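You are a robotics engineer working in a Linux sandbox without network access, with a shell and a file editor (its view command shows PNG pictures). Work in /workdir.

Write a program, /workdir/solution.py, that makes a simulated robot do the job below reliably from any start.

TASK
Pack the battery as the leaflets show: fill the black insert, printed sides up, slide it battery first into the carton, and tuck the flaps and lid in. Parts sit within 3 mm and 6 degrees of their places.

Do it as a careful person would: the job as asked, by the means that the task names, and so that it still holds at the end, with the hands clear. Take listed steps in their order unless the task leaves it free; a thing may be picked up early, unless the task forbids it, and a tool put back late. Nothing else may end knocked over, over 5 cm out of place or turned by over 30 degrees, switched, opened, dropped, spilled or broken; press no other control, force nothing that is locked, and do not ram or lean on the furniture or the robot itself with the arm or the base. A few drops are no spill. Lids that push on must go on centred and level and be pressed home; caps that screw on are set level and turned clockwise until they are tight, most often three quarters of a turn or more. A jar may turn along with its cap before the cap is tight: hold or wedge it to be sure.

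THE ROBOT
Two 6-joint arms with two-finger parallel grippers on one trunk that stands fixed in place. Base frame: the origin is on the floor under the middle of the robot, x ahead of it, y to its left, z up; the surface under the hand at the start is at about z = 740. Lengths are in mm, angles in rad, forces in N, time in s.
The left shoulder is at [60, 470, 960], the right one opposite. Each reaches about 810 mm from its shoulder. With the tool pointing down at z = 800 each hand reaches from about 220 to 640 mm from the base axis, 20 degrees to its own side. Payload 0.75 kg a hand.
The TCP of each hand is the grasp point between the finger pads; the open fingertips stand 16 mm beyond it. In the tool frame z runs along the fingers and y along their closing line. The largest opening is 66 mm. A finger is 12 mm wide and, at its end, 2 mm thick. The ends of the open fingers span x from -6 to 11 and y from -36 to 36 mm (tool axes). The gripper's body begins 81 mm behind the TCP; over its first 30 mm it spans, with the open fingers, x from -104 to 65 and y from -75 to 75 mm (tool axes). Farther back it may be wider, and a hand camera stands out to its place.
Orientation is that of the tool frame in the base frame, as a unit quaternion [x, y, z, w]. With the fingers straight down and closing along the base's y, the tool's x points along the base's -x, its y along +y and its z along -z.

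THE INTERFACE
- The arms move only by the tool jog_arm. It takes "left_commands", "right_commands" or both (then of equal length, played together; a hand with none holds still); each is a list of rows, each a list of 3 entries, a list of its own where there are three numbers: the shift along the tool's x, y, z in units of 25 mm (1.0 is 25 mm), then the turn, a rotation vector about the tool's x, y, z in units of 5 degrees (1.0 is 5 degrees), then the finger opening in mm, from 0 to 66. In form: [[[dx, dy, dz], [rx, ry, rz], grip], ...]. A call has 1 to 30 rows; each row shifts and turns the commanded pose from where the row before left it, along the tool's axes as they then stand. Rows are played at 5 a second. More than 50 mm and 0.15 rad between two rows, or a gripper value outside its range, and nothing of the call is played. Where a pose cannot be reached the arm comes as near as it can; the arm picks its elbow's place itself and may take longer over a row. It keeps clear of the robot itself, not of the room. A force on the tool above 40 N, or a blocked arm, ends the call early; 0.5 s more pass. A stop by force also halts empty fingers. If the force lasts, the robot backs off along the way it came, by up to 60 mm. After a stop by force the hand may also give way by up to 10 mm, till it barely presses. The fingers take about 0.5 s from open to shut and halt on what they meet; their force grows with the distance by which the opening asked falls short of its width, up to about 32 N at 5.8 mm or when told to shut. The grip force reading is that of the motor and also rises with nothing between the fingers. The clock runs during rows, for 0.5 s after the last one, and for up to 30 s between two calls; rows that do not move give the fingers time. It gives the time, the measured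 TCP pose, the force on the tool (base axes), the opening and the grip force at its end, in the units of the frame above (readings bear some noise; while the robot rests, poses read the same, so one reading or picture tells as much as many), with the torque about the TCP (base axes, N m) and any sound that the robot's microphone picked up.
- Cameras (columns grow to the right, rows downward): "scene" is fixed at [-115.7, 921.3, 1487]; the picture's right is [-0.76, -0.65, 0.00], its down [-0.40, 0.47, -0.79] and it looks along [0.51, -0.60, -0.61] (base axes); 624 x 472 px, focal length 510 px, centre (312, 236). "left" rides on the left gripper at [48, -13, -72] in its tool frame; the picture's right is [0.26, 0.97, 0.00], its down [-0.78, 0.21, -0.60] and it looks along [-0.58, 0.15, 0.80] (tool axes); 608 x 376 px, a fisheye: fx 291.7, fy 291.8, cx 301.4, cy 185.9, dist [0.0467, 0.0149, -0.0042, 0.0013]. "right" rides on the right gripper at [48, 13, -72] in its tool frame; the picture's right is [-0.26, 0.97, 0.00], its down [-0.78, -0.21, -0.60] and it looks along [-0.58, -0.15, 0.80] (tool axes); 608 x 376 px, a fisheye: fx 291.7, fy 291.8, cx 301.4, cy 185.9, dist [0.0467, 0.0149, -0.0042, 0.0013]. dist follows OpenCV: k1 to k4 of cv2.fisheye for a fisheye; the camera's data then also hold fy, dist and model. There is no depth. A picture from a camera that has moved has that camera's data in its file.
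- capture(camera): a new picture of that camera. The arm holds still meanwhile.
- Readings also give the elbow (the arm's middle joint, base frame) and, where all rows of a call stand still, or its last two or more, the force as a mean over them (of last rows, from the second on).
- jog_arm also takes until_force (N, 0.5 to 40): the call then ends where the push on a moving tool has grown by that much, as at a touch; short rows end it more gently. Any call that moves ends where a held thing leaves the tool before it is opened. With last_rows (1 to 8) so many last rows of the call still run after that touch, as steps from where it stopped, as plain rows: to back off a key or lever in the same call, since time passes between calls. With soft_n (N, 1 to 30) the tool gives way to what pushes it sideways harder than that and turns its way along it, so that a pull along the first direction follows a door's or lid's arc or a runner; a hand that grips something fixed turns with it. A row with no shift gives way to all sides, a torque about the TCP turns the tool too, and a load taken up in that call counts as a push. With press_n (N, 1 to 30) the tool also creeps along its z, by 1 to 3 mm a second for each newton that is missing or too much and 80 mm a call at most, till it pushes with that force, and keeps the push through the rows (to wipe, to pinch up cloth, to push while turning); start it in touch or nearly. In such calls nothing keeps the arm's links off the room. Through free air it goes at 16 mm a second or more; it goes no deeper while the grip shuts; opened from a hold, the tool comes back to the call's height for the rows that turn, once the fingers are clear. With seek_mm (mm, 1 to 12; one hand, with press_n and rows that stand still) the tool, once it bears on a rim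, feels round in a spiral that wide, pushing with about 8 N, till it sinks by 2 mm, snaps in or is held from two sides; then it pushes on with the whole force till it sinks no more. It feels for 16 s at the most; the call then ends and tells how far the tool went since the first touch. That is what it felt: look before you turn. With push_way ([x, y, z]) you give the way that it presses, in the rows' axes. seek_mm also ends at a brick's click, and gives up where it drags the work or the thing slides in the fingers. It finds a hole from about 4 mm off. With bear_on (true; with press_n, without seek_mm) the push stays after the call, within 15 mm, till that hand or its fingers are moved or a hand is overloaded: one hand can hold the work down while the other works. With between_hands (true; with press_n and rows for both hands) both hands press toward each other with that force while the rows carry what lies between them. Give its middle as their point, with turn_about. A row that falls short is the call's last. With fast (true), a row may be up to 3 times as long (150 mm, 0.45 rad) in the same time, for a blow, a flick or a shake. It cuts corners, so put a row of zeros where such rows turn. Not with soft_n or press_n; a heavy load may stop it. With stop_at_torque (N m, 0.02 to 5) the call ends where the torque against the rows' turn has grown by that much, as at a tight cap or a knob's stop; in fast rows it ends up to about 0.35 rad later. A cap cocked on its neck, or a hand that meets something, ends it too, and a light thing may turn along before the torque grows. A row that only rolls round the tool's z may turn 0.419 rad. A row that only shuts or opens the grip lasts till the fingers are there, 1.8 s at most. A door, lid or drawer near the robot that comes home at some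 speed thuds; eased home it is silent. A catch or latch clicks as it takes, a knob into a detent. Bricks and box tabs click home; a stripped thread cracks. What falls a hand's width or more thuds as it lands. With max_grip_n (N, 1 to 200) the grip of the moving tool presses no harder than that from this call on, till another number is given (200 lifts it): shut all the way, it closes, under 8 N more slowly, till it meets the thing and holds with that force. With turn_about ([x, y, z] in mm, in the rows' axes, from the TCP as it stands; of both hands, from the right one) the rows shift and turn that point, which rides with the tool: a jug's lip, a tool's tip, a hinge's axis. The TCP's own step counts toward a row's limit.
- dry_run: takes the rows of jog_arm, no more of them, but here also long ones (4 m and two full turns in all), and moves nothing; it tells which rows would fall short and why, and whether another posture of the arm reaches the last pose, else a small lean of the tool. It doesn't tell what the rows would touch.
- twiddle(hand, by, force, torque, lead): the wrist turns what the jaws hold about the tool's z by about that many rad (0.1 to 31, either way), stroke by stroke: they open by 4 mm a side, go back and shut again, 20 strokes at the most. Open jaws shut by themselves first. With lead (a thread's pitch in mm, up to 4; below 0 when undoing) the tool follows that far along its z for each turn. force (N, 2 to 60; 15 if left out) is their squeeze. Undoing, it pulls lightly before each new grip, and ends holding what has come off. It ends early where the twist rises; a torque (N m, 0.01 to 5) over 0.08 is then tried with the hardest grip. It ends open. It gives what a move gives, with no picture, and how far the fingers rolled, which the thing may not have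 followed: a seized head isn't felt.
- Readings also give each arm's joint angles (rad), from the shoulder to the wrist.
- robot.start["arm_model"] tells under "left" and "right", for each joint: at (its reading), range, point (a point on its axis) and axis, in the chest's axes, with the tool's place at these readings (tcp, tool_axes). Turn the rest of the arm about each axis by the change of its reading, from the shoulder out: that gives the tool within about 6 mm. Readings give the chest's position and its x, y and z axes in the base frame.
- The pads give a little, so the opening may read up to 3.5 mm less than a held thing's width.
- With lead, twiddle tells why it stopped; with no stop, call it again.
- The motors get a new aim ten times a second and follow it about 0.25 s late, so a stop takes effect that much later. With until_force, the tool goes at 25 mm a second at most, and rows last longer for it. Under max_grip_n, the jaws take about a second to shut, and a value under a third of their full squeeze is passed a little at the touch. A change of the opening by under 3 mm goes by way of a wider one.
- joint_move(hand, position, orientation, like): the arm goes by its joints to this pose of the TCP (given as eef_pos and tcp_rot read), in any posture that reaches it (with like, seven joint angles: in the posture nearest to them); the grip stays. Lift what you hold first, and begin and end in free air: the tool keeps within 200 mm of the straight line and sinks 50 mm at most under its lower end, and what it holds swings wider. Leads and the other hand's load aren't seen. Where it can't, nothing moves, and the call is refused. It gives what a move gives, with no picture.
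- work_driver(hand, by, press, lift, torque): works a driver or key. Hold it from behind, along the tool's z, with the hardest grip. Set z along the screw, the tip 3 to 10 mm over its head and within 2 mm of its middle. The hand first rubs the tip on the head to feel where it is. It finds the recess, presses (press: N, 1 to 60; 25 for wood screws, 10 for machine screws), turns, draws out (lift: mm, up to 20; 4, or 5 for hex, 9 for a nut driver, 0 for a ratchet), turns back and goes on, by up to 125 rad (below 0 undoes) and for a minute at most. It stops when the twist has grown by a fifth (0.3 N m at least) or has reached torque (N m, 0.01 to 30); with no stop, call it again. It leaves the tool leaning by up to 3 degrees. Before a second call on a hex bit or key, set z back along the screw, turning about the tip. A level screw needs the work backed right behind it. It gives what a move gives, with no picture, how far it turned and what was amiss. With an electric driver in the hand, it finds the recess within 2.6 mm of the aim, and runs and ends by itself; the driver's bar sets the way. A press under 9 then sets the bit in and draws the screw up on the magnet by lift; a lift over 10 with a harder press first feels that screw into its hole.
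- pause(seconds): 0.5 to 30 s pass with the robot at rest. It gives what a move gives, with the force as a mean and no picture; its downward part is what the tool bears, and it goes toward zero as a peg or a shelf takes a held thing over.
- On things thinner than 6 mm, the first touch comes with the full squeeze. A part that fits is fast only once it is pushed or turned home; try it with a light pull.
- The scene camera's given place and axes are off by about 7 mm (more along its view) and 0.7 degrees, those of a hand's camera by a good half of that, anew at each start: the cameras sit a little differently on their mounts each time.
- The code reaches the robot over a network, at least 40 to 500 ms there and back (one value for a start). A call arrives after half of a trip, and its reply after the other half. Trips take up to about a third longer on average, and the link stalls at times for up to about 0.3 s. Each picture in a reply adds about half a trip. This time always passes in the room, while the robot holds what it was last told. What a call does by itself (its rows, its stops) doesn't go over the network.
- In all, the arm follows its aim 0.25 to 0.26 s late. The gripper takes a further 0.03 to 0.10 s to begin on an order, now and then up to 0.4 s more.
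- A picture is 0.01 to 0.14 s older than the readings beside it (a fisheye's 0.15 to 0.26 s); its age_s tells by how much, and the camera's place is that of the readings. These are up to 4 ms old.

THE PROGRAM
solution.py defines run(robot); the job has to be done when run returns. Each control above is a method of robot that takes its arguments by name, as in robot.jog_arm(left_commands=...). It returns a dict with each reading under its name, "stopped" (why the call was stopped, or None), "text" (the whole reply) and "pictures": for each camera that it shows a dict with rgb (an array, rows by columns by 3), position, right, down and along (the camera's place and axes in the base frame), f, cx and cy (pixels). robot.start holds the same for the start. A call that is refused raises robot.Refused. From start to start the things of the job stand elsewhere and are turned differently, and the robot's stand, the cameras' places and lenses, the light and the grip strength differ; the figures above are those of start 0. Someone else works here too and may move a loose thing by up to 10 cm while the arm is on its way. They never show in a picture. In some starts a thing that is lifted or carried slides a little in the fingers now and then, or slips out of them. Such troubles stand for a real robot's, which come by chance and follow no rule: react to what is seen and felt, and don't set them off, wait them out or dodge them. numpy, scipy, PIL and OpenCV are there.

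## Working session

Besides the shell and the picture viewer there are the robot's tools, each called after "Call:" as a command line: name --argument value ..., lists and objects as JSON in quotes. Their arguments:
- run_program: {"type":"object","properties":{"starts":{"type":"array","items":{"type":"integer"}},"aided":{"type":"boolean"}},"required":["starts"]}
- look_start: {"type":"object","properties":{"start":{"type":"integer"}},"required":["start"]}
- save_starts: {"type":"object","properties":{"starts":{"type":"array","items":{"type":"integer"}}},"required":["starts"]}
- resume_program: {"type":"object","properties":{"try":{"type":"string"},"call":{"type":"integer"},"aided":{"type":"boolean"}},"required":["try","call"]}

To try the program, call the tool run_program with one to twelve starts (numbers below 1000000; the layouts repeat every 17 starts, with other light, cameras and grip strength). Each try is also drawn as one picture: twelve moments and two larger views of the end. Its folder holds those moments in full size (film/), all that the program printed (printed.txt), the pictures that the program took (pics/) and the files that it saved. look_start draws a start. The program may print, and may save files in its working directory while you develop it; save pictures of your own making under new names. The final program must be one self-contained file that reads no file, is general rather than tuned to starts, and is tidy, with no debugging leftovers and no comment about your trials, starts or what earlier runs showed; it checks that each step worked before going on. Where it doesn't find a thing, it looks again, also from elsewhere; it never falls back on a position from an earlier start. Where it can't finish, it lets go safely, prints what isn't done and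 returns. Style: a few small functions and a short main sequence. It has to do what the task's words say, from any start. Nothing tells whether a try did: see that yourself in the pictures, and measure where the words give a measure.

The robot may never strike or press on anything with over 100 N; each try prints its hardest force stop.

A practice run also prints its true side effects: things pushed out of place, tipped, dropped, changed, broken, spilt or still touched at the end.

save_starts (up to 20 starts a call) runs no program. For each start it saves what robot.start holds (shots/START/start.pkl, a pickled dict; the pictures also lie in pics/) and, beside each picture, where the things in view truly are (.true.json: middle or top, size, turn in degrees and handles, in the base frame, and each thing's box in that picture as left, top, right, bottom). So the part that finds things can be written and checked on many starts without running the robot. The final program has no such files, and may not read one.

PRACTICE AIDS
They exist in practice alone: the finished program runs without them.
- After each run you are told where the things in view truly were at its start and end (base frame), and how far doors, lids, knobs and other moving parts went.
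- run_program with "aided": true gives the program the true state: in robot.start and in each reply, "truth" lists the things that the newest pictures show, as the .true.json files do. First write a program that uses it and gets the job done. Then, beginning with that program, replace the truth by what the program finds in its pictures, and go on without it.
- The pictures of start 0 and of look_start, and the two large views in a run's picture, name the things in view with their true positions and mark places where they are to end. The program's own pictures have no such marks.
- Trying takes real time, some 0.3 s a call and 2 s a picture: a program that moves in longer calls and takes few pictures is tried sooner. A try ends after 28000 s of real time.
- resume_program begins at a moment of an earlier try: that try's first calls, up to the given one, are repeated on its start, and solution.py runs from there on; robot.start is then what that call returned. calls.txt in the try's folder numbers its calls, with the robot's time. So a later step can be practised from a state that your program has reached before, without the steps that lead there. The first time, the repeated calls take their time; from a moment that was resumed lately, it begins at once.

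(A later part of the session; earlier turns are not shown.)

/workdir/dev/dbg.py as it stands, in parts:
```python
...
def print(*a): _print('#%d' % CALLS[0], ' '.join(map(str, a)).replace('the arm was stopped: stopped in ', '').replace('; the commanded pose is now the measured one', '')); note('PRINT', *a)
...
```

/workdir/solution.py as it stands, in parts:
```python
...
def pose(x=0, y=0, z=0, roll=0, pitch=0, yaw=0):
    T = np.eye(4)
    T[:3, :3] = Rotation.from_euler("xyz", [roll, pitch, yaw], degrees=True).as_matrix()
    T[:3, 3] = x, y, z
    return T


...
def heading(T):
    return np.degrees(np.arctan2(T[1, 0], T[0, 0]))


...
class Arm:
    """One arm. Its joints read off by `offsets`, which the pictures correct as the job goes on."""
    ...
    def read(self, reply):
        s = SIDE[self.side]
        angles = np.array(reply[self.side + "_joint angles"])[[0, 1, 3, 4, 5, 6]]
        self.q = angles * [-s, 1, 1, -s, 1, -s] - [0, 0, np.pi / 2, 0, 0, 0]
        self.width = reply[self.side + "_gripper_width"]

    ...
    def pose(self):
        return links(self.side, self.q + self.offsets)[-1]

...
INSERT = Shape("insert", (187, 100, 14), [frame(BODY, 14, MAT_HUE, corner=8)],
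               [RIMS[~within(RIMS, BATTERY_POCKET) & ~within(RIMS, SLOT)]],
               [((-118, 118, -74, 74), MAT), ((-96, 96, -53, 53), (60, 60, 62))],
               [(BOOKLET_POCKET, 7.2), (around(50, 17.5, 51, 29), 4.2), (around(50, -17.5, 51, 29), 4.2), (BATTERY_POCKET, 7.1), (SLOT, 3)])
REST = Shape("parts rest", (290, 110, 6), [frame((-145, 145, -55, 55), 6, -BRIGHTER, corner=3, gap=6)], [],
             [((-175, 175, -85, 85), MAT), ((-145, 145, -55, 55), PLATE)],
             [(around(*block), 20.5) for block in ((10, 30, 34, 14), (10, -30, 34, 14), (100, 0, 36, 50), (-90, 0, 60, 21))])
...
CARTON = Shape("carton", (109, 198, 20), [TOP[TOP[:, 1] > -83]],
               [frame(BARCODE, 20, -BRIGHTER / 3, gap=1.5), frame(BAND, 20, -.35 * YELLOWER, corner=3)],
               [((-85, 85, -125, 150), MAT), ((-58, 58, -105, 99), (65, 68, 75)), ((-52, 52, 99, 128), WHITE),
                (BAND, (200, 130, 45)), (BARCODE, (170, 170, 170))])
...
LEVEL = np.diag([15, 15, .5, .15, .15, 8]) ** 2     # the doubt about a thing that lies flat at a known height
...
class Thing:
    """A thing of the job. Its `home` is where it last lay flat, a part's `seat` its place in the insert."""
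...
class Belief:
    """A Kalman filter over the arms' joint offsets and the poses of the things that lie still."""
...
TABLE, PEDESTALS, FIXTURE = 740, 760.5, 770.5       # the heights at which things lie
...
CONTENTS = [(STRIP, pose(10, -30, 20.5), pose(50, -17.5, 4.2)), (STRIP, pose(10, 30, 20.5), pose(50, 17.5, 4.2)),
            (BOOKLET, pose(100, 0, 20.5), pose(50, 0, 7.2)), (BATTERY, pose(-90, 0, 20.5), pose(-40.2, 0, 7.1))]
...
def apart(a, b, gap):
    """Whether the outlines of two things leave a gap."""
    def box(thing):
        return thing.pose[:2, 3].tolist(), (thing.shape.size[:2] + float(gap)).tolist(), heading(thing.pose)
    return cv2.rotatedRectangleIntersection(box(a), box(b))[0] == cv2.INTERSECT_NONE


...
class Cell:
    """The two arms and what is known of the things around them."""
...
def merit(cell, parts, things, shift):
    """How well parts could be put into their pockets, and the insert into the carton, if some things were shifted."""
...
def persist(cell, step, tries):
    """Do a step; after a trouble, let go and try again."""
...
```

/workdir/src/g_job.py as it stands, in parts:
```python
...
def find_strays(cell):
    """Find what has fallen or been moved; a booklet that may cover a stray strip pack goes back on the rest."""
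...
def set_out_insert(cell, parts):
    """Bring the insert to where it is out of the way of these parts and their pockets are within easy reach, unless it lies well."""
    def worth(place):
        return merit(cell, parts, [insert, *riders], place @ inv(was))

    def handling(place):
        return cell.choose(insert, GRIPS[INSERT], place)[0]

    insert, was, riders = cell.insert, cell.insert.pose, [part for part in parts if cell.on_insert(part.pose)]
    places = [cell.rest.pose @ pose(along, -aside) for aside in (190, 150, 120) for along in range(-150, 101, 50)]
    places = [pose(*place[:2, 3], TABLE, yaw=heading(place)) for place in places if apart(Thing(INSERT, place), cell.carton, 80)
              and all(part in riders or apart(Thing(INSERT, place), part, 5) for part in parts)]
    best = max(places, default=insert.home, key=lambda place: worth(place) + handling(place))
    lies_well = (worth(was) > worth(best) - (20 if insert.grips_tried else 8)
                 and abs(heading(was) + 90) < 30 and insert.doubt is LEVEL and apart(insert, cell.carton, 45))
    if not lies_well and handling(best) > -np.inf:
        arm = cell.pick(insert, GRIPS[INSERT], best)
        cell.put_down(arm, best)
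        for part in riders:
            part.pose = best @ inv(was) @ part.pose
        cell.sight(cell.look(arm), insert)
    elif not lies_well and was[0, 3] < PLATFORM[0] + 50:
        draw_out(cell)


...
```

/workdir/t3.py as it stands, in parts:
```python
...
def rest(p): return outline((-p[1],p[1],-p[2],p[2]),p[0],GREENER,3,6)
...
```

Call:
resume_program --try "119_start98" --call 54 --aided false

```text
start 98: the program ran to its end; ended at 760 s after 258 calls; force stops 0; side effects: none; picture: runs/120_start98/film.png
truly, at the start (base frame, mm): pocket insert middle [227.0, 86.0, 747.0], turned -74.0 degrees; replacement battery middle [412.0, 129.0, 762.0], turned -99.0 degrees; warranty booklet middle [383.0, -59.0, 761.0], turned -99.0 degrees; adhesive strip pack middle [367.0, 34.0, 761.0], turned -99.0 degrees; adhesive strip pack middle [427.0, 25.0, 761.0], turned -99.0 degrees; open battery carton middle [320.0, 440.0, 780.0], turned 180.0 degrees; dust flap middle [376.0, 332.0, 781.0], turned to 105.0 degrees (shut 0.0, open 150.0); tuck tongue middle [320.0, 316.0, 768.0], turned to 80.0 degrees (shut -20.0, open 90.0); carton lid middle [320.0, 331.0, 769.0], turned to 100.0 degrees (shut 0.0, open 175.0); dust flap middle [264.0, 332.0, 781.0], turned to 105.0 degrees (shut 0.0, open 150.0); parts rest middle [399.0, 40.0, 750.0], turned -99.0 degrees; leaflet middle [649.0, 14.0, 873.0], turned -92.0 degrees; white cell nest middle [475.0, -338.0, 746.0], turned -90.0 degrees; blue cell nest middle [475.0, -423.0, 746.0], turned -90.0 degrees; leaflet middle [653.0, 476.0, 873.0], turned -88.0 degrees
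truly, at the end (base frame, mm): pocket insert middle [186.0, 28.0, 747.0], turned -73.0 degrees; replacement battery middle [413.0, 128.0, 762.0], turned -99.0 degrees; warranty booklet middle [384.0, -59.0, 761.0], turned -99.0 degrees; adhesive strip pack middle [321.0, -17.0, 741.0], turned -99.0 degrees; adhesive strip pack middle [425.0, -17.0, 747.0], turned -96.0 degrees; open battery carton middle [320.0, 440.0, 780.0], turned 180.0 degrees; parts rest middle [399.0, 39.0, 750.0], turned -99.0 degrees; blue cell nest middle [475.0, -423.0, 746.0], turned -90.0 degrees; yellow cell nest middle [475.0, -508.0, 746.0], turned -90.0 degrees; white cell nest middle [475.0, -338.0, 746.0], turned -90.0 degrees; leaflet middle [649.0, 14.0, 873.0], turned -92.0 degrees; tuck tongue middle [320.0, 316.0, 768.0], turned to 80.0 degrees (shut -20.0, open 90.0); carton lid middle [320.0, 331.0, 769.0], turned to 100.0 degrees (shut 0.0, open 175.0); dust flap middle [376.0, 332.0, 781.0], turned to 105.0 degrees (shut 0.0, open 150.0); short sample battery middle [625.0, -425.0, 762.0], turned 0.0 degrees; long sample battery middle [625.0, -503.0, 762.0], turned 0.0 degrees
truly, parts that move: dust flap turns from 0 (shut) to 150 (open) degrees: 105 at the start, 105 to 105 on the way, 105 at the end; tuck tongue turns from -20 (shut) to 90 (open) degrees: 80 at the start, 80 to 80 on the way, 80 at the end; carton lid turns from 0 (shut) to 175 (open) degrees: 100 at the start, 100 to 100 on the way, 100 at the end; dust flap turns from 0 (shut) to 150 (open) degrees: 105 at the start, 105 to 105 on the way, 105 at the end; dust flap turns from 0 (shut) to 150 (open) degrees: 105 at the start, 105 to 105 on the way, 105 at the end
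Trying again: the insert was not found
Trying again: the strip pack had to be nudged
Trying again: the strip pack had to be nudged
Trying again: the strip pack had to be nudged
Trying again: the strip pack had to be nudged
Trying again: the strip pack had to be nudged
Trying again: the strip pack had to be nudged
Trying again: the strip pack had to be nudged
Trying again: the strip pack had to be nudged
Trying again: the strip pack had to be nudged
Trying again: the strip pack had to be nudged
Trying again: the strip pack had to be nudged
Trying again: a place is out of the arm's reach
Trying again: a place is out of the arm's reach
Trying again: a place is out of the arm's reach
Trying again: a place is out of the arm's reach
Trying again: a place is out of the arm's reach
Trying again: a place is out of the arm's reach
Trying again: a place is out of the arm's reach
Trying again: a place is out of the arm's reach
Not done: load carton (a place is out of the arm's reach)
```

```bash
cd /workdir && cp solution.py try_120.py && cp final_119.py solution.py && diff final_119.py try_120.py; ls runs/120_start98/pics/*.png | sed 's/.*\///' | sort -n | tr '\n' ' '; python3 - <<'EOF'
import cv2,numpy as np,glob
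P=sorted(glob.glob('/workdir/runs/120_start98/pics/*left.png'),key=lambda p:int(p.split('/')[-1].split('_')[0]))[:36]
ims=[]
for p in P:
    im=cv2.resize(cv2.imread(p),(260,160)); im=np.clip(255*(im/255.)**.65,0,255).astype(np.uint8); cv2.putText(im,p.split('/')[-1][:3],(4,14),0,.5,(0,255,255),1); ims.append(im)
cv2.imwrite('/workdir/v/b.png',np.vstack([np.hstack(ims[i:i+6]) for i in range(0,36,6)]))
EOF
cat > t85.py <<'EOF'
from off import *
c=Cell.__new__(Cell); c.robot=Rb; c.left,c.right=Arm(Rb,'left'),Arm(Rb,'right'); c.belief=Belief([c.left,c.right])
c.rest=Thing(REST,pose(399,40,TABLE,yaw=-99)); c.carton=Thing(CARTON,pose(320,440,FIXTURE,yaw=180))
c.parts=[Thing(s,c.rest.pose@st,se) for s,st,se in CONTENTS]
c.insert=Thing(INSERT,pose(186,28,TABLE,yaw=-73)); c.insert.doubt=LEVEL
ins=c.insert; was=ins.pose
worth=lambda p: merit(c,c.parts,[ins],p@inv(was))
places=[c.rest.pose@pose(a,-s) for s in (190,150,120) for a in range(-150,101,50)]
places=[pose(*p[:2,3],TABLE,yaw=heading(p)) for p in places if apart(Thing(INSERT,p),c.carton,80) and all(apart(Thing(INSERT,p),q,5) for q in c.parts)]
print('was',worth(was)); print([(p[:2,3].round().tolist(),round(worth(p))) for p in places[:4]])
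EOF
timeout 60 python3 t85.py
```

```text
581a582,583
> HOOKS = [hook for x, y in ((30, 26), (70, 26), (-40, 34)) for side in (1, -1)
>          for hook in grips(pose(x, side * y, 8, yaw=90), LEANS[:5], (0,), 0, (0,), 0, abs(x) / 10)]
1021a1024,1031
> def draw_out(cell):
>     """Draw the insert away from the robot's stand with the shut fingertips in one of its pockets."""
>     cell.stroke(cell.insert, [pose(), pose(60)], HOOKS)
>     cell.insert.pose = pose(40) @ cell.insert.pose
>     cell.lose(cell.insert)
>     raise Trouble("the insert had to be drawn away from the stand")
> 
> 
1042a1053,1054
>     elif not lies_well and was[0, 3] < PLATFORM[0] + 50:
>         draw_out(cell)
074_left.png 076_left.png 079_left.png 080_left.png 082_left.png 085_left.png 087_left.png 090_left.png 092_left.png 095_left.png 097_left.png 100_left.png 102_left.png 105_left.png 107_left.png 111_left.png 113_left.png 115_left.png 118_left.png 120_left.png 122_left.png 123_left.png 126_left.png 128_left.png 130_left.png 133_left.png 134_left.png 136_left.png 137_left.png 138_left.png 139_left.png 140_left.png 145_left.png 152_left.png 156_left.png 158_left.png 165_left.png 170_left.png 172_left.png 179_left.png 183_left.png 187_left.png 194_left.png 198_left.png 200_left.png 207_left.png 211_left.png 214_left.png 220_left.png 224_left.png 227_left.png 233_left.png 237_left.png 240_left.png 246_left.png 250_left.png 253_left.png 259_left.png 263_left.png 267_left.png 274_left.png 279_left.png 281_left.png 288_left.png 292_left.png 294_left.png 302_left.png 309_left.png 317_left.png 324_left.png 331_left.png 339_left.png 346_left.png 354_left.png was -247.47680910502805
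[([219.0, 119.0], -243), ([211.0, 70.0], -241), ([204.0, 20.0], -243), ([196.0, -29.0], -300)]
```

```bash
cd /workdir && sed -i 's/key=lambda place: worth(place) + handling(place))/key=lambda place: worth(place) + max(handling(place), -1000))/' src/g_job.py && python3 build.py final && cp solution.py final_122.py && diff try_120.py final_122.py; cat >> solution.py <<'EOF'


def first_strip(cell):
    find_strays(cell)
    set_out_insert(cell, cell.parts)
    print("insert at", cell.insert.pose[:3, 3].round(), round(heading(cell.insert.pose)))


def run(robot):
    cell = Cell(robot)
    cell.insert.pose = pose(227, 86, TABLE, yaw=-74)
    try:
        persist(cell, survey, 2)
        print("found at", cell.insert.pose[:3, 3].round(), round(heading(cell.insert.pose)))
        persist(cell, first_strip, 4)
    except Trouble as trouble:
        print("Not done:", trouble)
EOF
```

```text
1044c1044
<     best = max(places, default=insert.home, key=lambda place: worth(place) + handling(place))
---
>     best = max(places, default=insert.home, key=lambda place: worth(place) + max(handling(place), -1000))
```

Call:
resume_program --try "119_start98" --call 54 --aided false

```text
start 98: the program ran to its end; ended at 235 s after 53 calls; force stops 0; side effects: none; picture: runs/121_start98/film.png
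truly, at the start (base frame, mm): pocket insert middle [227.0, 86.0, 747.0], turned -74.0 degrees; replacement battery middle [412.0, 129.0, 762.0], turned -99.0 degrees; warranty booklet middle [383.0, -59.0, 761.0], turned -99.0 degrees; adhesive strip pack middle [367.0, 34.0, 761.0], turned -99.0 degrees; adhesive strip pack middle [427.0, 25.0, 761.0], turned -99.0 degrees; open battery carton middle [320.0, 440.0, 780.0], turned 180.0 degrees; dust flap middle [376.0, 332.0, 781.0], turned to 105.0 degrees (shut 0.0, open 150.0); tuck tongue middle [320.0, 316.0, 768.0], turned to 80.0 degrees (shut -20.0, open 90.0); carton lid middle [320.0, 331.0, 769.0], turned to 100.0 degrees (shut 0.0, open 175.0); dust flap middle [264.0, 332.0, 781.0], turned to 105.0 degrees (shut 0.0, open 150.0); parts rest middle [399.0, 40.0, 750.0], turned -99.0 degrees; leaflet middle [649.0, 14.0, 873.0], turned -92.0 degrees; white cell nest middle [475.0, -338.0, 746.0], turned -90.0 degrees; blue cell nest middle [475.0, -423.0, 746.0], turned -90.0 degrees; leaflet middle [653.0, 476.0, 873.0], turned -88.0 degrees
truly, at the end (base frame, mm): pocket insert middle [288.0, 110.0, 747.0], turned -98.0 degrees; replacement battery middle [412.0, 129.0, 762.0], turned -99.0 degrees; warranty booklet middle [394.0, -63.0, 761.0], turned -110.0 degrees; adhesive strip pack middle [367.0, 34.0, 761.0], turned -99.0 degrees; adhesive strip pack middle [427.0, 25.0, 761.0], turned -99.0 degrees; open battery carton middle [320.0, 440.0, 780.0], turned 180.0 degrees; parts rest middle [399.0, 40.0, 750.0], turned -99.0 degrees; tuck tongue middle [320.0, 316.0, 768.0], turned to 80.0 degrees (shut -20.0, open 90.0); carton lid middle [320.0, 331.0, 769.0], turned to 100.0 degrees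 (shut 0.0, open 175.0); dust flap middle [264.0, 332.0, 781.0], turned to 105.0 degrees (shut 0.0, open 150.0); blue cell nest middle [475.0, -423.0, 746.0], turned -90.0 degrees; yellow cell nest middle [475.0, -508.0, 746.0], turned -90.0 degrees; white cell nest middle [475.0, -338.0, 746.0], turned -90.0 degrees; leaflet middle [649.0, 14.0, 873.0], turned -92.0 degrees; short sample battery middle [625.0, -425.0, 762.0], turned 0.0 degrees; long sample battery middle [625.0, -503.0, 762.0], turned 0.0 degrees
truly, parts that move: dust flap turns from 0 (shut) to 150 (open) degrees: 105 at the start, 105 to 105 on the way, 105 at the end; tuck tongue turns from -20 (shut) to 90 (open) degrees: 80 at the start, 80 to 80 on the way, 80 at the end; carton lid turns from 0 (shut) to 175 (open) degrees: 100 at the start, 100 to 100 on the way, 100 at the end; dust flap turns from 0 (shut) to 150 (open) degrees: 105 at the start, 105 to 105 on the way, 105 at the end; dust flap turns from 0 (shut) to 150 (open) degrees: 105 at the start, 105 to 105 on the way, 105 at the end
found at [185.  31. 740.] -74
Trying again: the insert had to be drawn away from the stand
insert at [290. 109. 740.] -99
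```

```bash
cd /workdir && cp final_119.py solution.py
```

```text
(no output)
```

```bash
cd /workdir && cp final_122.py solution.py && rm -rf src_v14 && cp -r src src_v14 && python3 -c "compile(open('solution.py').read(),'s','exec')" && tail -14 solution.py
```

```text
    raise Trouble("%s (%s)" % (step.__name__.replace("_", " "), reason))


def run(robot):
    cell = Cell(robot)
    try:
        for step, tries in ((survey, 3), (load_carton, 20), (push_home, 3), (fold_flaps, 4), (tuck_lid, 5)):
            persist(cell, step, tries)
        cell.travel(cell.left, pose(330, 430, 990))
        print("The battery is packed.")
    except (Trouble, robot.Refused) as trouble:
        with suppress(Trouble, robot.Refused):
            cell.let_go()
        print("Not done:", trouble)
```

Call:
run_program --starts '[108,109,110,111,112,113,114,115,116,117]' --aided false

```text
start 108: the program ran to its end; ended at 546 s after 266 calls; force stops 0; side effects: none; picture: runs/122_start108/film.png
truly, at the start (base frame, mm): pocket insert middle [270.0, 175.0, 747.0], turned -78.0 degrees; replacement battery middle [421.0, 94.0, 762.0], turned -87.0 degrees; warranty booklet middle [429.0, -96.0, 761.0], turned -87.0 degrees; adhesive strip pack middle [395.0, -7.0, 761.0], turned -87.0 degrees; adhesive strip pack middle [455.0, -4.0, 761.0], turned -87.0 degrees; open battery carton middle [320.0, 390.0, 780.0], turned 180.0 degrees; dust flap middle [376.0, 282.0, 781.0], turned to 105.0 degrees (shut 0.0, open 150.0); carton lid middle [320.0, 281.0, 769.0], turned to 100.0 degrees (shut 0.0, open 175.0); tuck tongue middle [320.0, 266.0, 768.0], turned to 80.0 degrees (shut -20.0, open 90.0); dust flap middle [264.0, 282.0, 781.0],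 turned to 105.0 degrees (shut 0.0, open 150.0); leaflet middle [633.0, 426.0, 873.0], turned -89.0 degrees; parts rest middle [425.0, 4.0, 750.0], turned -87.0 degrees; leaflet middle [615.0, -36.0, 873.0], turned -95.0 degrees
truly, at the end (base frame, mm): open battery carton middle [320.0, 390.0, 780.0], turned 180.0 degrees; tuck tongue middle [320.0, 294.0, 788.0], turned to -7.3 degrees (shut -20.0, open 90.0); carton lid middle [320.0, 288.0, 780.0], turned to 11.4 degrees (shut 0.0, open 175.0); white cell nest middle [475.0, -388.0, 746.0], turned -90.0 degrees; blue cell nest middle [475.0, -473.0, 746.0], turned -90.0 degrees; yellow cell nest middle [475.0, -558.0, 746.0], turned -90.0 degrees; leaflet middle [633.0, 426.0, 873.0], turned -89.0 degrees; slim sample battery middle [625.0, -397.0, 762.0], turned 0.0 degrees; short sample battery middle [625.0, -475.0, 762.0], turned 0.0 degrees; cell rest middle [625.0, -475.0, 750.0], turned -90.0 degrees; long sample battery middle [625.0, -553.0, 762.0], turned 0.0 degrees
truly, parts that move: dust flap turns from 0 (shut) to 150 (open) degrees: 105 at the start, 30.2 to 105 on the way, 36.5 at the end; carton lid turns from 0 (shut) to 175 (open) degrees: 100 at the start, -0 to 100.3 on the way, 11.4 at the end; tuck tongue turns from -20 (shut) to 90 (open) degrees: 80 at the start, -25 to 80.1 on the way, -7.3 at the end; dust flap turns from 0 (shut) to 150 (open) degrees: 105 at the start, -0 to 105 on the way, 5.6 at the end; dust flap turns from 0 (shut) to 150 (open) degrees: 105 at the start, 5.6 to 105 on the way, 5.6 at the end; dust flap turns from 0 (shut) to 150 (open) degrees: 105 at the start, 1.7 to 105 on the way, 1.7 at the end; dust flap turns from 0 (shut) to 150 (open) degrees: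 105 at the start, 105 to 105 on the way, 105 at the end; dust flap turns from 0 (shut) to 150 (open) degrees: 105 at the start, -0 to 105 on the way, 5.6 at the end
The battery is packed.

start 109: the program ran to its end; ended at 552 s after 297 calls; force stops 0; side effects: none; picture: runs/122_start109/film.png
truly, at the start (base frame, mm): pocket insert middle [237.0, 213.0, 747.0], turned -111.0 degrees; replacement battery middle [449.0, 154.0, 762.0], turned -88.0 degrees; warranty booklet middle [457.0, -35.0, 761.0], turned -88.0 degrees; adhesive strip pack middle [423.0, 53.0, 761.0], turned -88.0 degrees; adhesive strip pack middle [483.0, 56.0, 761.0], turned -88.0 degrees; open battery carton middle [320.0, 490.0, 780.0], turned 180.0 degrees; dust flap middle [376.0, 382.0, 781.0], turned to 105.0 degrees (shut 0.0, open 150.0); tuck tongue middle [320.0, 366.0, 768.0], turned to 80.0 degrees (shut -20.0, open 90.0); carton lid middle [320.0, 381.0, 769.0], turned to 100.0 degrees (shut 0.0, open 175.0); dust flap middle [264.0, 382.0, 781.0], turned to 105.0 degrees (shut 0.0, open 150.0); parts rest middle [452.0, 65.0, 750.0], turned -88.0 degrees; leaflet middle [549.0, 523.0, 873.0], turned -97.0 degrees; white cell nest middle [475.0, -288.0, 746.0], turned -90.0 degrees; leaflet middle [656.0, 64.0, 873.0], turned -86.0 degrees; blue cell nest middle [475.0, -373.0, 746.0], turned -90.0 degrees; slim sample battery middle [625.0, -297.0, 762.0], turned 0.0 degrees
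truly, at the end (base frame, mm): open battery carton middle [320.0, 490.0, 780.0], turned 180.0 degrees; tuck tongue middle [320.0, 393.0, 788.0], turned to -7.7 degrees (shut -20.0, open 90.0); carton lid middle [320.0, 388.0, 780.0], turned to 12.0 degrees (shut 0.0, open 175.0); leaflet middle [549.0, 523.0, 873.0], turned -97.0 degrees; yellow cell nest middle [475.0, -458.0, 746.0], turned -90.0 degrees; blue cell nest middle [475.0, -373.0, 746.0], turned -90.0 degrees; white cell nest middle [475.0, -288.0, 746.0], turned -90.0 degrees; long sample battery middle [625.0, -453.0, 762.0], turned 0.0 degrees; short sample battery middle [625.0, -375.0, 762.0], turned 0.0 degrees; cell rest middle [625.0, -375.0, 750.0], turned -90.0 degrees; slim sample battery middle [625.0, -297.0, 762.0], turned 0.0 degrees
truly, parts that move: dust flap turns from 0 (shut) to 150 (open) degrees: 105 at the start, 1.7 to 105 on the way, 5.9 at the end; tuck tongue turns from -20 (shut) to 90 (open) degrees: 80 at the start, -25 to 80.1 on the way, -7.7 at the end; carton lid turns from 0 (shut) to 175 (open) degrees: 100 at the start, -0 to 100.2 on the way, 12 at the end; dust flap turns from 0 (shut) to 150 (open) degrees: 105 at the start, 1.7 to 105 on the way, 5.9 at the end; dust flap turns from 0 (shut) to 150 (open) degrees: 105 at the start, 5.9 to 105 on the way, 5.9 at the end; dust flap turns from 0 (shut) to 150 (open) degrees: 105 at the start, 105 to 105 on the way, 105 at the end; dust flap turns from 0 (shut) to 150 (open) degrees: 105 at the start, 105 to 105 on the way, 105 at the end; dust flap turns from 0 (shut) to 150 (open) degrees: 105 at the start, 105 to 105 on the way, 105 at the end
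Trying again: the strip pack does not lie in its pocket
Trying again: the arm was stopped: stopped in row 7 (left hand): the held thing left the tool; the commanded pose is now the measured one
The battery is packed.

start 110: the program ran to its end; ended at 512 s after 298 calls; force stops 0; side effects: none; picture: runs/122_start110/film.png
truly, at the start (base frame, mm): pocket insert middle [302.0, 167.0, 747.0], turned -88.0 degrees; replacement battery middle [444.0, 164.0, 762.0], turned -84.0 degrees; warranty booklet middle [463.0, -25.0, 761.0], turned -84.0 degrees; adhesive strip pack middle [424.0, 61.0, 761.0], turned -84.0 degrees; adhesive strip pack middle [484.0, 68.0, 761.0], turned -84.0 degrees; open battery carton middle [370.0, 490.0, 780.0], turned 180.0 degrees; parts rest middle [453.0, 74.0, 750.0], turned -84.0 degrees; tuck tongue middle [370.0, 366.0, 768.0], turned to 80.0 degrees (shut -20.0, open 90.0); dust flap middle [426.0, 382.0, 781.0], turned to 105.0 degrees (shut 0.0, open 150.0); carton lid middle [370.0, 381.0, 769.0], turned to 100.0 degrees (shut 0.0, open 175.0); white cell nest middle [525.0, -288.0, 746.0], turned -90.0 degrees; leaflet middle [704.0, 69.0, 873.0], turned -93.0 degrees
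truly, at the end (base frame, mm): open battery carton middle [371.0, 490.0, 780.0], turned 180.0 degrees; tuck tongue middle [370.0, 393.0, 788.0], turned to -7.5 degrees (shut -20.0, open 90.0); carton lid middle [370.0, 388.0, 780.0], turned to 11.7 degrees (shut 0.0, open 175.0); yellow cell nest middle [525.0, -458.0, 746.0], turned -90.0 degrees; blue cell nest middle [525.0, -373.0, 746.0], turned -90.0 degrees; white cell nest middle [525.0, -288.0, 746.0], turned -90.0 degrees; leaflet middle [646.0, 530.0, 873.0], turned -86.0 degrees; long sample battery middle [675.0, -453.0, 762.0], turned 0.0 degrees; short sample battery middle [675.0, -375.0, 762.0], turned 0.0 degrees; cell rest middle [675.0, -375.0, 750.0], turned -90.0 degrees; slim sample battery middle [675.0, -297.0, 762.0], turned 0.0 degrees
truly, parts that move: tuck tongue turns from -20 (shut) to 90 (open) degrees: 80 at the start, -25 to 80.1 on the way, -7.5 at the end; dust flap turns from 0 (shut) to 150 (open) degrees: 105 at the start, 105 to 105 on the way, 105 at the end; carton lid turns from 0 (shut) to 175 (open) degrees: 100 at the start, -0 to 100.6 on the way, 11.7 at the end; dust flap turns from 0 (shut) to 150 (open) degrees: 105 at the start, 1.7 to 105 on the way, 5.8 at the end; dust flap turns from 0 (shut) to 150 (open) degrees: 105 at the start, -0 to 105 on the way, 43 at the end; dust flap turns from 0 (shut) to 150 (open) degrees: 105 at the start, -0 to 105 on the way, 43.6 at the end; dust flap turns from 0 (shut) to 150 (open) degrees: 105 at the start, 105 to 105 on the way, 105 at the end; dust flap turns from 0 (shut) to 150 (open) degrees: 105 at the start, 105 to 105 on the way, 105 at the end
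The battery is packed.

start 111: the program ran to its end; ended at 532 s after 288 calls; force stops 0; side effects: none; picture: runs/122_start111/film.png
truly, at the start (base frame, mm): pocket insert middle [248.0, -57.0, 747.0], turned -103.0 degrees; replacement battery middle [434.0, 79.0, 762.0], turned -95.0 degrees; warranty booklet middle [417.0, -110.0, 761.0], turned -95.0 degrees; adhesive strip pack middle [395.0, -18.0, 761.0], turned -95.0 degrees; adhesive strip pack middle [455.0, -23.0, 761.0], turned -95.0 degrees; open battery carton middle [320.0, 340.0, 780.0], turned 180.0 degrees; dust flap middle [376.0, 232.0, 781.0], turned to 105.0 degrees (shut 0.0, open 150.0); tuck tongue middle [320.0, 216.0, 768.0], turned to 80.0 degrees (shut -20.0, open 90.0); parts rest middle [426.0, -10.0, 750.0], turned -95.0 degrees; white cell nest middle [475.0, -438.0, 746.0], turned -90.0 degrees; carton lid middle [320.0, 231.0, 769.0], turned to 100.0 degrees (shut 0.0, open 175.0); dust flap middle [264.0, 232.0, 781.0], turned to 105.0 degrees (shut 0.0, open 150.0); leaflet middle [650.0, -89.0, 873.0], turned -89.0 degrees; slim sample battery middle [625.0, -447.0, 762.0], turned 0.0 degrees; blue cell nest middle [475.0, -523.0, 746.0], turned -90.0 degrees; cell rest middle [625.0, -525.0, 750.0], turned -90.0 degrees
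truly, at the end (base frame, mm): open battery carton middle [321.0, 340.0, 780.0], turned 180.0 degrees; tuck tongue middle [321.0, 244.0, 788.0], turned to -7.0 degrees (shut -20.0, open 90.0); white cell nest middle [475.0, -438.0, 746.0], turned -90.0 degrees; carton lid middle [321.0, 238.0, 780.0], turned to 11.1 degrees (shut 0.0, open 175.0); blue cell nest middle [475.0, -523.0, 746.0], turned -90.0 degrees; yellow cell nest middle [475.0, -608.0, 746.0], turned -90.0 degrees; leaflet middle [629.0, 370.0, 873.0], turned -90.0 degrees; slim sample battery middle [625.0, -447.0, 762.0], turned 0.0 degrees; short sample battery middle [625.0, -525.0, 762.0], turned 0.0 degrees; cell rest middle [625.0, -525.0, 750.0], turned -90.0 degrees; long sample battery middle [625.0, -603.0, 762.0], turned 0.0 degrees; folded red t-shirt middle [370.0, 798.0, 769.0], turned -89.0 degrees; folded grey t-shirt middle [366.0, 788.0, 749.0], turned -91.0 degrees
truly, parts that move: dust flap turns from 0 (shut) to 150 (open) degrees: 105 at the start, -0 to 105 on the way, 5.5 at the end; tuck tongue turns from -20 (shut) to 90 (open) degrees: 80 at the start, -25 to 80.1 on the way, -7 at the end; carton lid turns from 0 (shut) to 175 (open) degrees: 100 at the start, -0 to 100.4 on the way, 11.1 at the end; dust flap turns from 0 (shut) to 150 (open) degrees: 105 at the start, -0 to 105 on the way, 42.9 at the end; dust flap turns from 0 (shut) to 150 (open) degrees: 105 at the start, 5.5 to 105 on the way, 5.5 at the end; dust flap turns from 0 (shut) to 150 (open) degrees: 105 at the start, 1.7 to 105 on the way, 5.5 at the end; dust flap turns from 0 (shut) to 150 (open) degrees: 105 at the start, 105 to 105 on the way, 105 at the end; dust flap turns from 0 (shut) to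 150 (open) degrees: 105 at the start, 105 to 105 on the way, 105 at the end
The battery is packed.

start 112: the program ran to its end; ended at 496 s after 275 calls; force stops 0; side effects: none; picture: runs/122_start112/film.png
truly, at the start (base frame, mm): pocket insert middle [338.0, 189.0, 747.0], turned -79.0 degrees; replacement battery middle [542.0, 271.0, 762.0], turned -105.0 degrees; warranty booklet middle [493.0, 87.0, 761.0], turned -105.0 degrees; adhesive strip pack middle [487.0, 182.0, 761.0], turned -105.0 degrees; adhesive strip pack middle [545.0, 166.0, 761.0], turned -105.0 degrees; open battery carton middle [420.0, 490.0, 780.0], turned 180.0 degrees; tuck tongue middle [420.0, 366.0, 768.0], turned to 80.0 degrees (shut -20.0, open 90.0); carton lid middle [420.0, 381.0, 769.0], turned to 100.0 degrees (shut 0.0, open 175.0); dust flap middle [476.0, 382.0, 781.0], turned to 105.0 degrees (shut 0.0, open 150.0); parts rest middle [519.0, 184.0, 750.0], turned -105.0 degrees; white cell nest middle [575.0, -288.0, 746.0], turned -90.0 degrees; leaflet middle [745.0, 72.0, 873.0], turned -93.0 degrees
truly, at the end (base frame, mm): open battery carton middle [421.0, 490.0, 780.0], turned 180.0 degrees; tuck tongue middle [421.0, 394.0, 788.0], turned to -7.3 degrees (shut -20.0, open 90.0); carton lid middle [421.0, 388.0, 780.0], turned to 11.4 degrees (shut 0.0, open 175.0); yellow cell nest middle [575.0, -458.0, 746.0], turned -90.0 degrees; blue cell nest middle [575.0, -373.0, 746.0], turned -90.0 degrees; white cell nest middle [575.0, -288.0, 746.0], turned -90.0 degrees; parts rest middle [519.0, 184.0, 750.0], turned -105.0 degrees; leaflet middle [736.0, 521.0, 873.0], turned -91.0 degrees
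truly, parts that move: tuck tongue turns from -20 (shut) to 90 (open) degrees: 80 at the start, -25 to 80.1 on the way, -7.3 at the end; carton lid turns from 0 (shut) to 175 (open) degrees: 100 at the start, -0 to 100.4 on the way, 11.4 at the end; dust flap turns from 0 (shut) to 150 (open) degrees: 105 at the start, 5.7 to 105 on the way, 5.7 at the end; dust flap turns from 0 (shut) to 150 (open) degrees: 105 at the start, -0 to 105 on the way, 38.6 at the end; dust flap turns from 0 (shut) to 150 (open) degrees: 105 at the start, 105 to 105 on the way, 105 at the end; dust flap turns from 0 (shut) to 150 (open) degrees: 105 at the start, 105 to 105 on the way, 105 at the end; dust flap turns from 0 (shut) to 150 (open) degrees: 105 at the start, 105 to 105 on the way, 105 at the end; dust flap turns from 0 (shut) to 150 (open) degrees: 105 at the start, 105 to 105 on the way, 105 at the end
Trying again: the insert is not held
The battery is packed.

start 113: the program ran to its end; ended at 622 s after 271 calls; force stops 0; side effects: none; picture: runs/122_start113/film.png
truly, at the start (base frame, mm): pocket insert middle [389.0, -64.0, 747.0], turned 91.0 degrees; replacement battery middle [568.0, 184.0, 762.0], turned -96.0 degrees; warranty booklet middle [548.0, -5.0, 761.0], turned -96.0 degrees; adhesive strip pack middle [528.0, 88.0, 761.0], turned -96.0 degrees; adhesive strip pack middle [587.0, 81.0, 761.0], turned -96.0 degrees; open battery carton middle [470.0, 390.0, 780.0], turned 180.0 degrees; dust flap middle [414.0, 282.0, 781.0], turned to 105.0 degrees (shut 0.0, open 150.0); tuck tongue middle [470.0, 266.0, 768.0], turned to 80.0 degrees (shut -20.0, open 90.0); carton lid middle [470.0, 281.0, 769.0], turned to 100.0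 degrees (shut 0.0, open 175.0); dust flap middle [526.0, 282.0, 781.0], turned to 105.0 degrees (shut 0.0, open 150.0); parts rest middle [559.0, 94.0, 750.0], turned -96.0 degrees; white cell nest middle [625.0, -388.0, 746.0], turned -90.0 degrees; blue cell nest middle [625.0, -473.0, 746.0], turned -90.0 degrees
truly, at the end (base frame, mm): open battery carton middle [469.0, 390.0, 780.0], turned 180.0 degrees; tuck tongue middle [469.0, 294.0, 788.0], turned to -7.4 degrees (shut -20.0, open 90.0); carton lid middle [469.0, 288.0, 780.0], turned to 11.5 degrees (shut 0.0, open 175.0); white cell nest middle [625.0, -388.0, 746.0], turned -90.0 degrees; blue cell nest middle [625.0, -473.0, 746.0], turned -90.0 degrees; yellow cell nest middle [625.0, -558.0, 746.0], turned -90.0 degrees
truly, parts that move: dust flap turns from 0 (shut) to 150 (open) degrees: 105 at the start, -0 to 105 on the way, 5.7 at the end; tuck tongue turns from -20 (shut) to 90 (open) degrees: 80 at the start, -25 to 80.1 on the way, -7.4 at the end; carton lid turns from 0 (shut) to 175 (open) degrees: 100 at the start, -0 to 100.3 on the way, 11.5 at the end; dust flap turns from 0 (shut) to 150 (open) degrees: 105 at the start, 30 to 105 on the way, 30 at the end; dust flap turns from 0 (shut) to 150 (open) degrees: 105 at the start, 5.7 to 105 on the way, 5.7 at the end; dust flap turns from 0 (shut) to 150 (open) degrees: 105 at the start, -0 to 105 on the way, 5.7 at the end; dust flap turns from 0 (shut) to 150 (open) degrees: 105 at the start, 43.8 to 105 on the way, 43.8 at the end; dust flap turns from 0 (shut) to 150 (open) degrees: 105 at the start, 105 to 105 on the way, 105 at the end
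Trying again: the arm was stopped: stopped in row 16 (right hand): the held thing left the tool; the commanded pose is now the measured one
The battery is packed.

start 114: the program ran to its end; ended at 706 s after 357 calls; force stops 0; side effects: none; picture: runs/122_start114/film.png
truly, at the start (base frame, mm): pocket insert middle [301.0, 131.0, 747.0], turned -65.0 degrees; replacement battery middle [521.0, 231.0, 762.0], turned -92.0 degrees; warranty booklet middle [515.0, 41.0, 761.0], turned -92.0 degrees; adhesive strip pack middle [488.0, 132.0, 761.0], turned -92.0 degrees; adhesive strip pack middle [548.0, 130.0, 761.0], turned -92.0 degrees; open battery carton middle [370.0, 440.0, 780.0], turned 180.0 degrees; dust flap middle [426.0, 332.0, 781.0], turned to 105.0 degrees (shut 0.0, open 150.0); carton lid middle [370.0, 331.0, 769.0], turned to 100.0 degrees (shut 0.0, open 175.0); dust flap middle [314.0, 332.0, 781.0], turned to 105.0 degrees (shut 0.0, open 150.0); tuck tongue middle [370.0, 316.0, 768.0], turned to 80.0 degrees (shut -20.0, open 90.0); parts rest middle [518.0, 141.0, 750.0], turned -92.0 degrees; leaflet middle [712.0, 483.0, 873.0], turned -94.0 degrees; leaflet middle [689.0, 35.0, 873.0], turned -90.0 degrees
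truly, at the end (base frame, mm): open battery carton middle [370.0, 440.0, 780.0], turned 180.0 degrees; tuck tongue middle [370.0, 343.0, 788.0], turned to -7.6 degrees (shut -20.0, open 90.0); carton lid middle [370.0, 338.0, 780.0], turned to 11.7 degrees (shut 0.0, open 175.0); blue cell nest middle [525.0, -423.0, 746.0], turned -90.0 degrees; yellow cell nest middle [525.0, -508.0, 746.0], turned -90.0 degrees; white cell nest middle [525.0, -338.0, 746.0], turned -90.0 degrees; short sample battery middle [675.0, -425.0, 762.0], turned 0.0 degrees; leaflet middle [712.0, 483.0, 873.0], turned -94.0 degrees; long sample battery middle [675.0, -503.0, 762.0], turned 0.0 degrees; slim sample battery middle [675.0, -347.0, 762.0], turned 0.0 degrees; cell rest middle [675.0, -425.0, 750.0], turned -90.0 degrees; parts rest middle [518.0, 141.0, 750.0], turned -92.0 degrees
truly, parts that move: dust flap turns from 0 (shut) to 150 (open) degrees: 105 at the start, 1.7 to 105 on the way, 5.8 at the end; carton lid turns from 0 (shut) to 175 (open) degrees: 100 at the start, -0 to 104.9 on the way, 11.7 at the end; dust flap turns from 0 (shut) to 150 (open) degrees: 105 at the start, -0 to 120.4 on the way, 5.8 at the end; tuck tongue turns from -20 (shut) to 90 (open) degrees: 80 at the start, -25 to 80.1 on the way, -7.6 at the end; dust flap turns from 0 (shut) to 150 (open) degrees: 105 at the start, 5.8 to 105 on the way, 5.8 at the end; dust flap turns from 0 (shut) to 150 (open) degrees: 120.8 at the start, 120.8 to 120.8 on the way, 120.8 at the end; dust flap turns from 0 (shut) to 150 (open) degrees: 105 at the start, 105 to 105 on the way, 105 at the end; dust flap turns from 0 (shut) to 150 (open) degrees: 105 at the start, 105 to 105 on the way, 105 at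 the end
Trying again: the strip pack does not lie in its pocket
Trying again: the insert catches in the carton's mouth
The battery is packed.

start 115: the program ran to its end; ended at 562 s after 276 calls; force stops 0; side effects: none; picture: runs/122_start115/film.png
truly, at the start (base frame, mm): pocket insert middle [227.0, 86.0, 747.0], turned -74.0 degrees; replacement battery middle [412.0, 129.0, 762.0], turned -99.0 degrees; warranty booklet middle [383.0, -59.0, 761.0], turned -99.0 degrees; adhesive strip pack middle [367.0, 34.0, 761.0], turned -99.0 degrees; adhesive strip pack middle [427.0, 25.0, 761.0], turned -99.0 degrees; open battery carton middle [320.0, 440.0, 780.0], turned 180.0 degrees; dust flap middle [376.0, 332.0, 781.0], turned to 105.0 degrees (shut 0.0, open 150.0); tuck tongue middle [320.0, 316.0, 768.0], turned to 80.0 degrees (shut -20.0, open 90.0); carton lid middle [320.0, 331.0, 769.0], turned to 100.0 degrees (shut 0.0, open 175.0); parts rest middle [399.0, 40.0, 750.0], turned -99.0 degrees; dust flap middle [264.0, 332.0, 781.0], turned to 105.0 degrees (shut 0.0, open 150.0); leaflet middle [649.0, 14.0, 873.0], turned -92.0 degrees; leaflet middle [653.0, 477.0, 873.0], turned -88.0 degrees
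truly, at the end (base frame, mm): open battery carton middle [320.0, 440.0, 780.0], turned -180.0 degrees; tuck tongue middle [320.0, 344.0, 788.0], turned to -7.6 degrees (shut -20.0, open 90.0); carton lid middle [320.0, 338.0, 780.0], turned to 11.9 degrees (shut 0.0, open 175.0); blue cell nest middle [475.0, -423.0, 746.0], turned -90.0 degrees; yellow cell nest middle [475.0, -508.0, 746.0], turned -90.0 degrees; white cell nest middle [475.0, -338.0, 746.0], turned -90.0 degrees; leaflet middle [653.0, 477.0, 873.0], turned -88.0 degrees; short sample battery middle [625.0, -425.0, 762.0], turned 0.0 degrees; long sample battery middle [625.0, -503.0, 762.0], turned 0.0 degrees; slim sample battery middle [625.0, -347.0, 762.0], turned 0.0 degrees; cell rest middle [625.0, -425.0, 750.0], turned -90.0 degrees
truly, parts that move: dust flap turns from 0 (shut) to 150 (open) degrees: 105 at the start, 1.7 to 105 on the way, 5.8 at the end; tuck tongue turns from -20 (shut) to 90 (open) degrees: 80 at the start, -25 to 80.1 on the way, -7.6 at the end; carton lid turns from 0 (shut) to 175 (open) degrees: 100 at the start, -0 to 100.2 on the way, 11.9 at the end; dust flap turns from 0 (shut) to 150 (open) degrees: 105 at the start, -0 to 105 on the way, 43.8 at the end; dust flap turns from 0 (shut) to 150 (open) degrees: 105 at the start, 105 to 105 on the way, 105 at the end; dust flap turns from 0 (shut) to 150 (open) degrees: 105 at the start, -0 to 105 on the way, 43.5 at the end; dust flap turns from 0 (shut) to 150 (open) degrees: 43.8 at the start, 43.8 to 43.8 on the way, 43.8 at the end; dust flap turns from 0 (shut) to 150 (open) degrees: 43.6 at the start, 43.6 to 43.6 on the way, 43.6 at the end
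The battery is packed.

start 116: the program ran to its end; ended at 621 s after 336 calls; force stops 0; side effects: none; picture: runs/122_start116/film.png
truly, at the start (base frame, mm): pocket insert middle [332.0, 37.0, 747.0], turned 90.0 degrees; replacement battery middle [459.0, 208.0, 762.0], turned -88.0 degrees; warranty booklet middle [467.0, 19.0, 761.0], turned -88.0 degrees; adhesive strip pack middle [433.0, 107.0, 761.0], turned -88.0 degrees; adhesive strip pack middle [493.0, 110.0, 761.0], turned -88.0 degrees; open battery carton middle [320.0, 440.0, 780.0], turned 180.0 degrees; dust flap middle [376.0, 332.0, 781.0], turned to 105.0 degrees (shut 0.0, open 150.0); tuck tongue middle [320.0, 316.0, 768.0], turned to 80.0 degrees (shut -20.0, open 90.0); carton lid middle [320.0, 331.0, 769.0], turned to 100.0 degrees (shut 0.0, open 175.0); dust flap middle [264.0, 332.0, 781.0], turned to 105.0 degrees (shut 0.0, open 150.0); parts rest middle [463.0, 118.0, 750.0], turned -88.0 degrees; white cell nest middle [475.0, -338.0, 746.0], turned -90.0 degrees; leaflet middle [676.0, 15.0, 873.0], turned -85.0 degrees; leaflet middle [666.0, 482.0, 873.0], turned -97.0 degrees; blue cell nest middle [475.0, -423.0, 746.0], turned -90.0 degrees; slim sample battery middle [625.0, -347.0, 762.0], turned 0.0 degrees
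truly, at the end (base frame, mm): open battery carton middle [321.0, 440.0, 780.0], turned 180.0 degrees; tuck tongue middle [321.0, 344.0, 788.0], turned to -7.4 degrees (shut -20.0, open 90.0); carton lid middle [321.0, 338.0, 780.0], turned to 11.6 degrees (shut 0.0, open 175.0); blue cell nest middle [475.0, -423.0, 746.0], turned -90.0 degrees; yellow cell nest middle [475.0, -508.0, 746.0], turned -90.0 degrees; white cell nest middle [475.0, -338.0, 746.0], turned -90.0 degrees; short sample battery middle [625.0, -425.0, 762.0], turned 0.0 degrees; leaflet middle [666.0, 482.0, 873.0], turned -97.0 degrees; long sample battery middle [625.0, -503.0, 762.0], turned 0.0 degrees; slim sample battery middle [625.0, -347.0, 762.0], turned 0.0 degrees; cell rest middle [625.0, -425.0, 750.0], turned -90.0 degrees; parts rest middle [463.0, 118.0, 750.0], turned -88.0 degrees
truly, parts that move: dust flap turns from 0 (shut) to 150 (open) degrees: 105 at the start, -0 to 105 on the way, 43.9 at the end; tuck tongue turns from -20 (shut) to 90 (open) degrees: 80 at the start, -25 to 80.1 on the way, -7.4 at the end; carton lid turns from 0 (shut) to 175 (open) degrees: 100 at the start, -0 to 100.8 on the way, 11.6 at the end; dust flap turns from 0 (shut) to 150 (open) degrees: 105 at the start, 105 to 105 on the way, 105 at the end; dust flap turns from 0 (shut) to 150 (open) degrees: 105 at the start, 5.7 to 105 on the way, 5.7 at the end; dust flap turns from 0 (shut) to 150 (open) degrees: 105 at the start, 105 to 130.4 on the way, 130.4 at the end; dust flap turns from 0 (shut) to 150 (open) degrees: 105 at the start, 105 to 105 on the way, 105 at the end; dust flap turns from 0 (shut) to 150 (open) degrees: 112.2 at the start, 112.2 to 122.7 on the way, 115.6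 at the end
Trying again: the insert catches in the carton's mouth
The battery is packed.

start 117: the program ran to its end; ended at 616 s after 314 calls; force stops 0; side effects: none; picture: runs/122_start117/film.png
truly, at the start (base frame, mm): pocket insert middle [353.0, 66.0, 747.0], turned 75.0 degrees; replacement battery middle [530.0, 178.0, 762.0], turned -85.0 degrees; warranty booklet middle [547.0, -11.0, 761.0], turned -85.0 degrees; adhesive strip pack middle [509.0, 76.0, 761.0], turned -85.0 degrees; adhesive strip pack middle [569.0, 81.0, 761.0], turned -85.0 degrees; open battery carton middle [420.0, 490.0, 780.0], turned 180.0 degrees; dust flap middle [364.0, 382.0, 781.0], turned to 105.0 degrees (shut 0.0, open 150.0); tuck tongue middle [420.0, 366.0, 768.0], turned to 80.0 degrees (shut -20.0, open 90.0); carton lid middle [420.0, 381.0, 769.0], turned to 100.0 degrees (shut 0.0, open 175.0); parts rest middle [538.0, 88.0, 750.0], turned -85.0 degrees; dust flap middle [476.0, 382.0, 781.0], turned to 105.0 degrees (shut 0.0, open 150.0)
truly, at the end (base frame, mm): open battery carton middle [420.0, 490.0, 780.0], turned 180.0 degrees; tuck tongue middle [420.0, 394.0, 788.0], turned to -7.4 degrees (shut -20.0, open 90.0); carton lid middle [420.0, 388.0, 780.0], turned to 11.5 degrees (shut 0.0, open 175.0); yellow cell nest middle [575.0, -458.0, 746.0], turned -90.0 degrees; blue cell nest middle [575.0, -373.0, 746.0], turned -90.0 degrees; white cell nest middle [575.0, -288.0, 746.0], turned -90.0 degrees; leaflet middle [689.0, 530.0, 873.0], turned -87.0 degrees
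truly, parts that move: dust flap turns from 0 (shut) to 150 (open) degrees: 105 at the start, -0 to 105 on the way, 42.8 at the end; tuck tongue turns from -20 (shut) to 90 (open) degrees: 80 at the start, -25 to 80.1 on the way, -7.4 at the end; carton lid turns from 0 (shut) to 175 (open) degrees: 100 at the start, -0 to 100.2 on the way, 11.5 at the end; dust flap turns from 0 (shut) to 150 (open) degrees: 105 at the start, -0 to 105 on the way, 5.7 at the end; dust flap turns from 0 (shut) to 150 (open) degrees: 105 at the start, 5.7 to 105 on the way, 5.7 at the end; dust flap turns from 0 (shut) to 150 (open) degrees: 105 at the start, 105 to 105 on the way, 105 at the end; dust flap turns from 0 (shut) to 150 (open) degrees: 105 at the start, 105 to 105 on the way, 105 at the end; dust flap turns from 0 (shut) to 150 (open) degrees: 105 at the start, 43.7 to 105 on the way, 43.7 at the end
The battery is packed.
```

```bash
cd /workdir && cat > ver2.py <<'EOF'
import glob,cv2,numpy as np
runs=sorted(glob.glob('runs/122_start*'))
rows=[]
for r in runs:
    P=sorted(glob.glob(r+'/pics/*.png'),key=lambda p:int(p.split('/')[-1].split('_')[0]))
    best=(0,0)
    for i,p in enumerate(P[:-14]):
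        if 'scene' in p: continue
        h=cv2.cvtColor(cv2.imread(p),cv2.COLOR_BGR2HSV)
        m=((h[...,0]>118)&(h[...,0]<145)&(h[...,1]>90)&(h[...,2]>50)).astype(np.uint8)
        ring=(cv2.dilate(m,np.ones((41,41)))>0)&~(cv2.dilate(m,np.ones((21,21)))>0)
        if m.sum()>200 and np.median(h[...,2][ring])<110: best=max(best,(int(m.sum()),i))
    row=[]
    for i,box in ((best[1],(100,0,520,260)),(-17,(100,0,520,260)),(-3,(150,40,470,238)),(-1,(150,40,470,238))):
        im=cv2.imread(P[i]);x0,y0,x1,y1=box
        im=cv2.resize(im[y0:y1,x0:x1],(350,217),interpolation=cv2.INTER_CUBIC)
        cv2.putText(im,r.split('start')[1]+' '+P[i].split('/')[-1][:-4],(4,14),0,.45,(0,255,255),1);row.append(im)
    rows.append(np.hstack(row))
cv2.imwrite('v/a1.png',np.vstack(rows[:5])); cv2.imwrite('v/a2.png',np.vstack(rows[5:]))
EOF
timeout 120 python3 ver2.py; cmp solution.py final_122.py && echo final in place; grep -n "truth\|pickle\|open(" solution.py
```

```text
final in place
```

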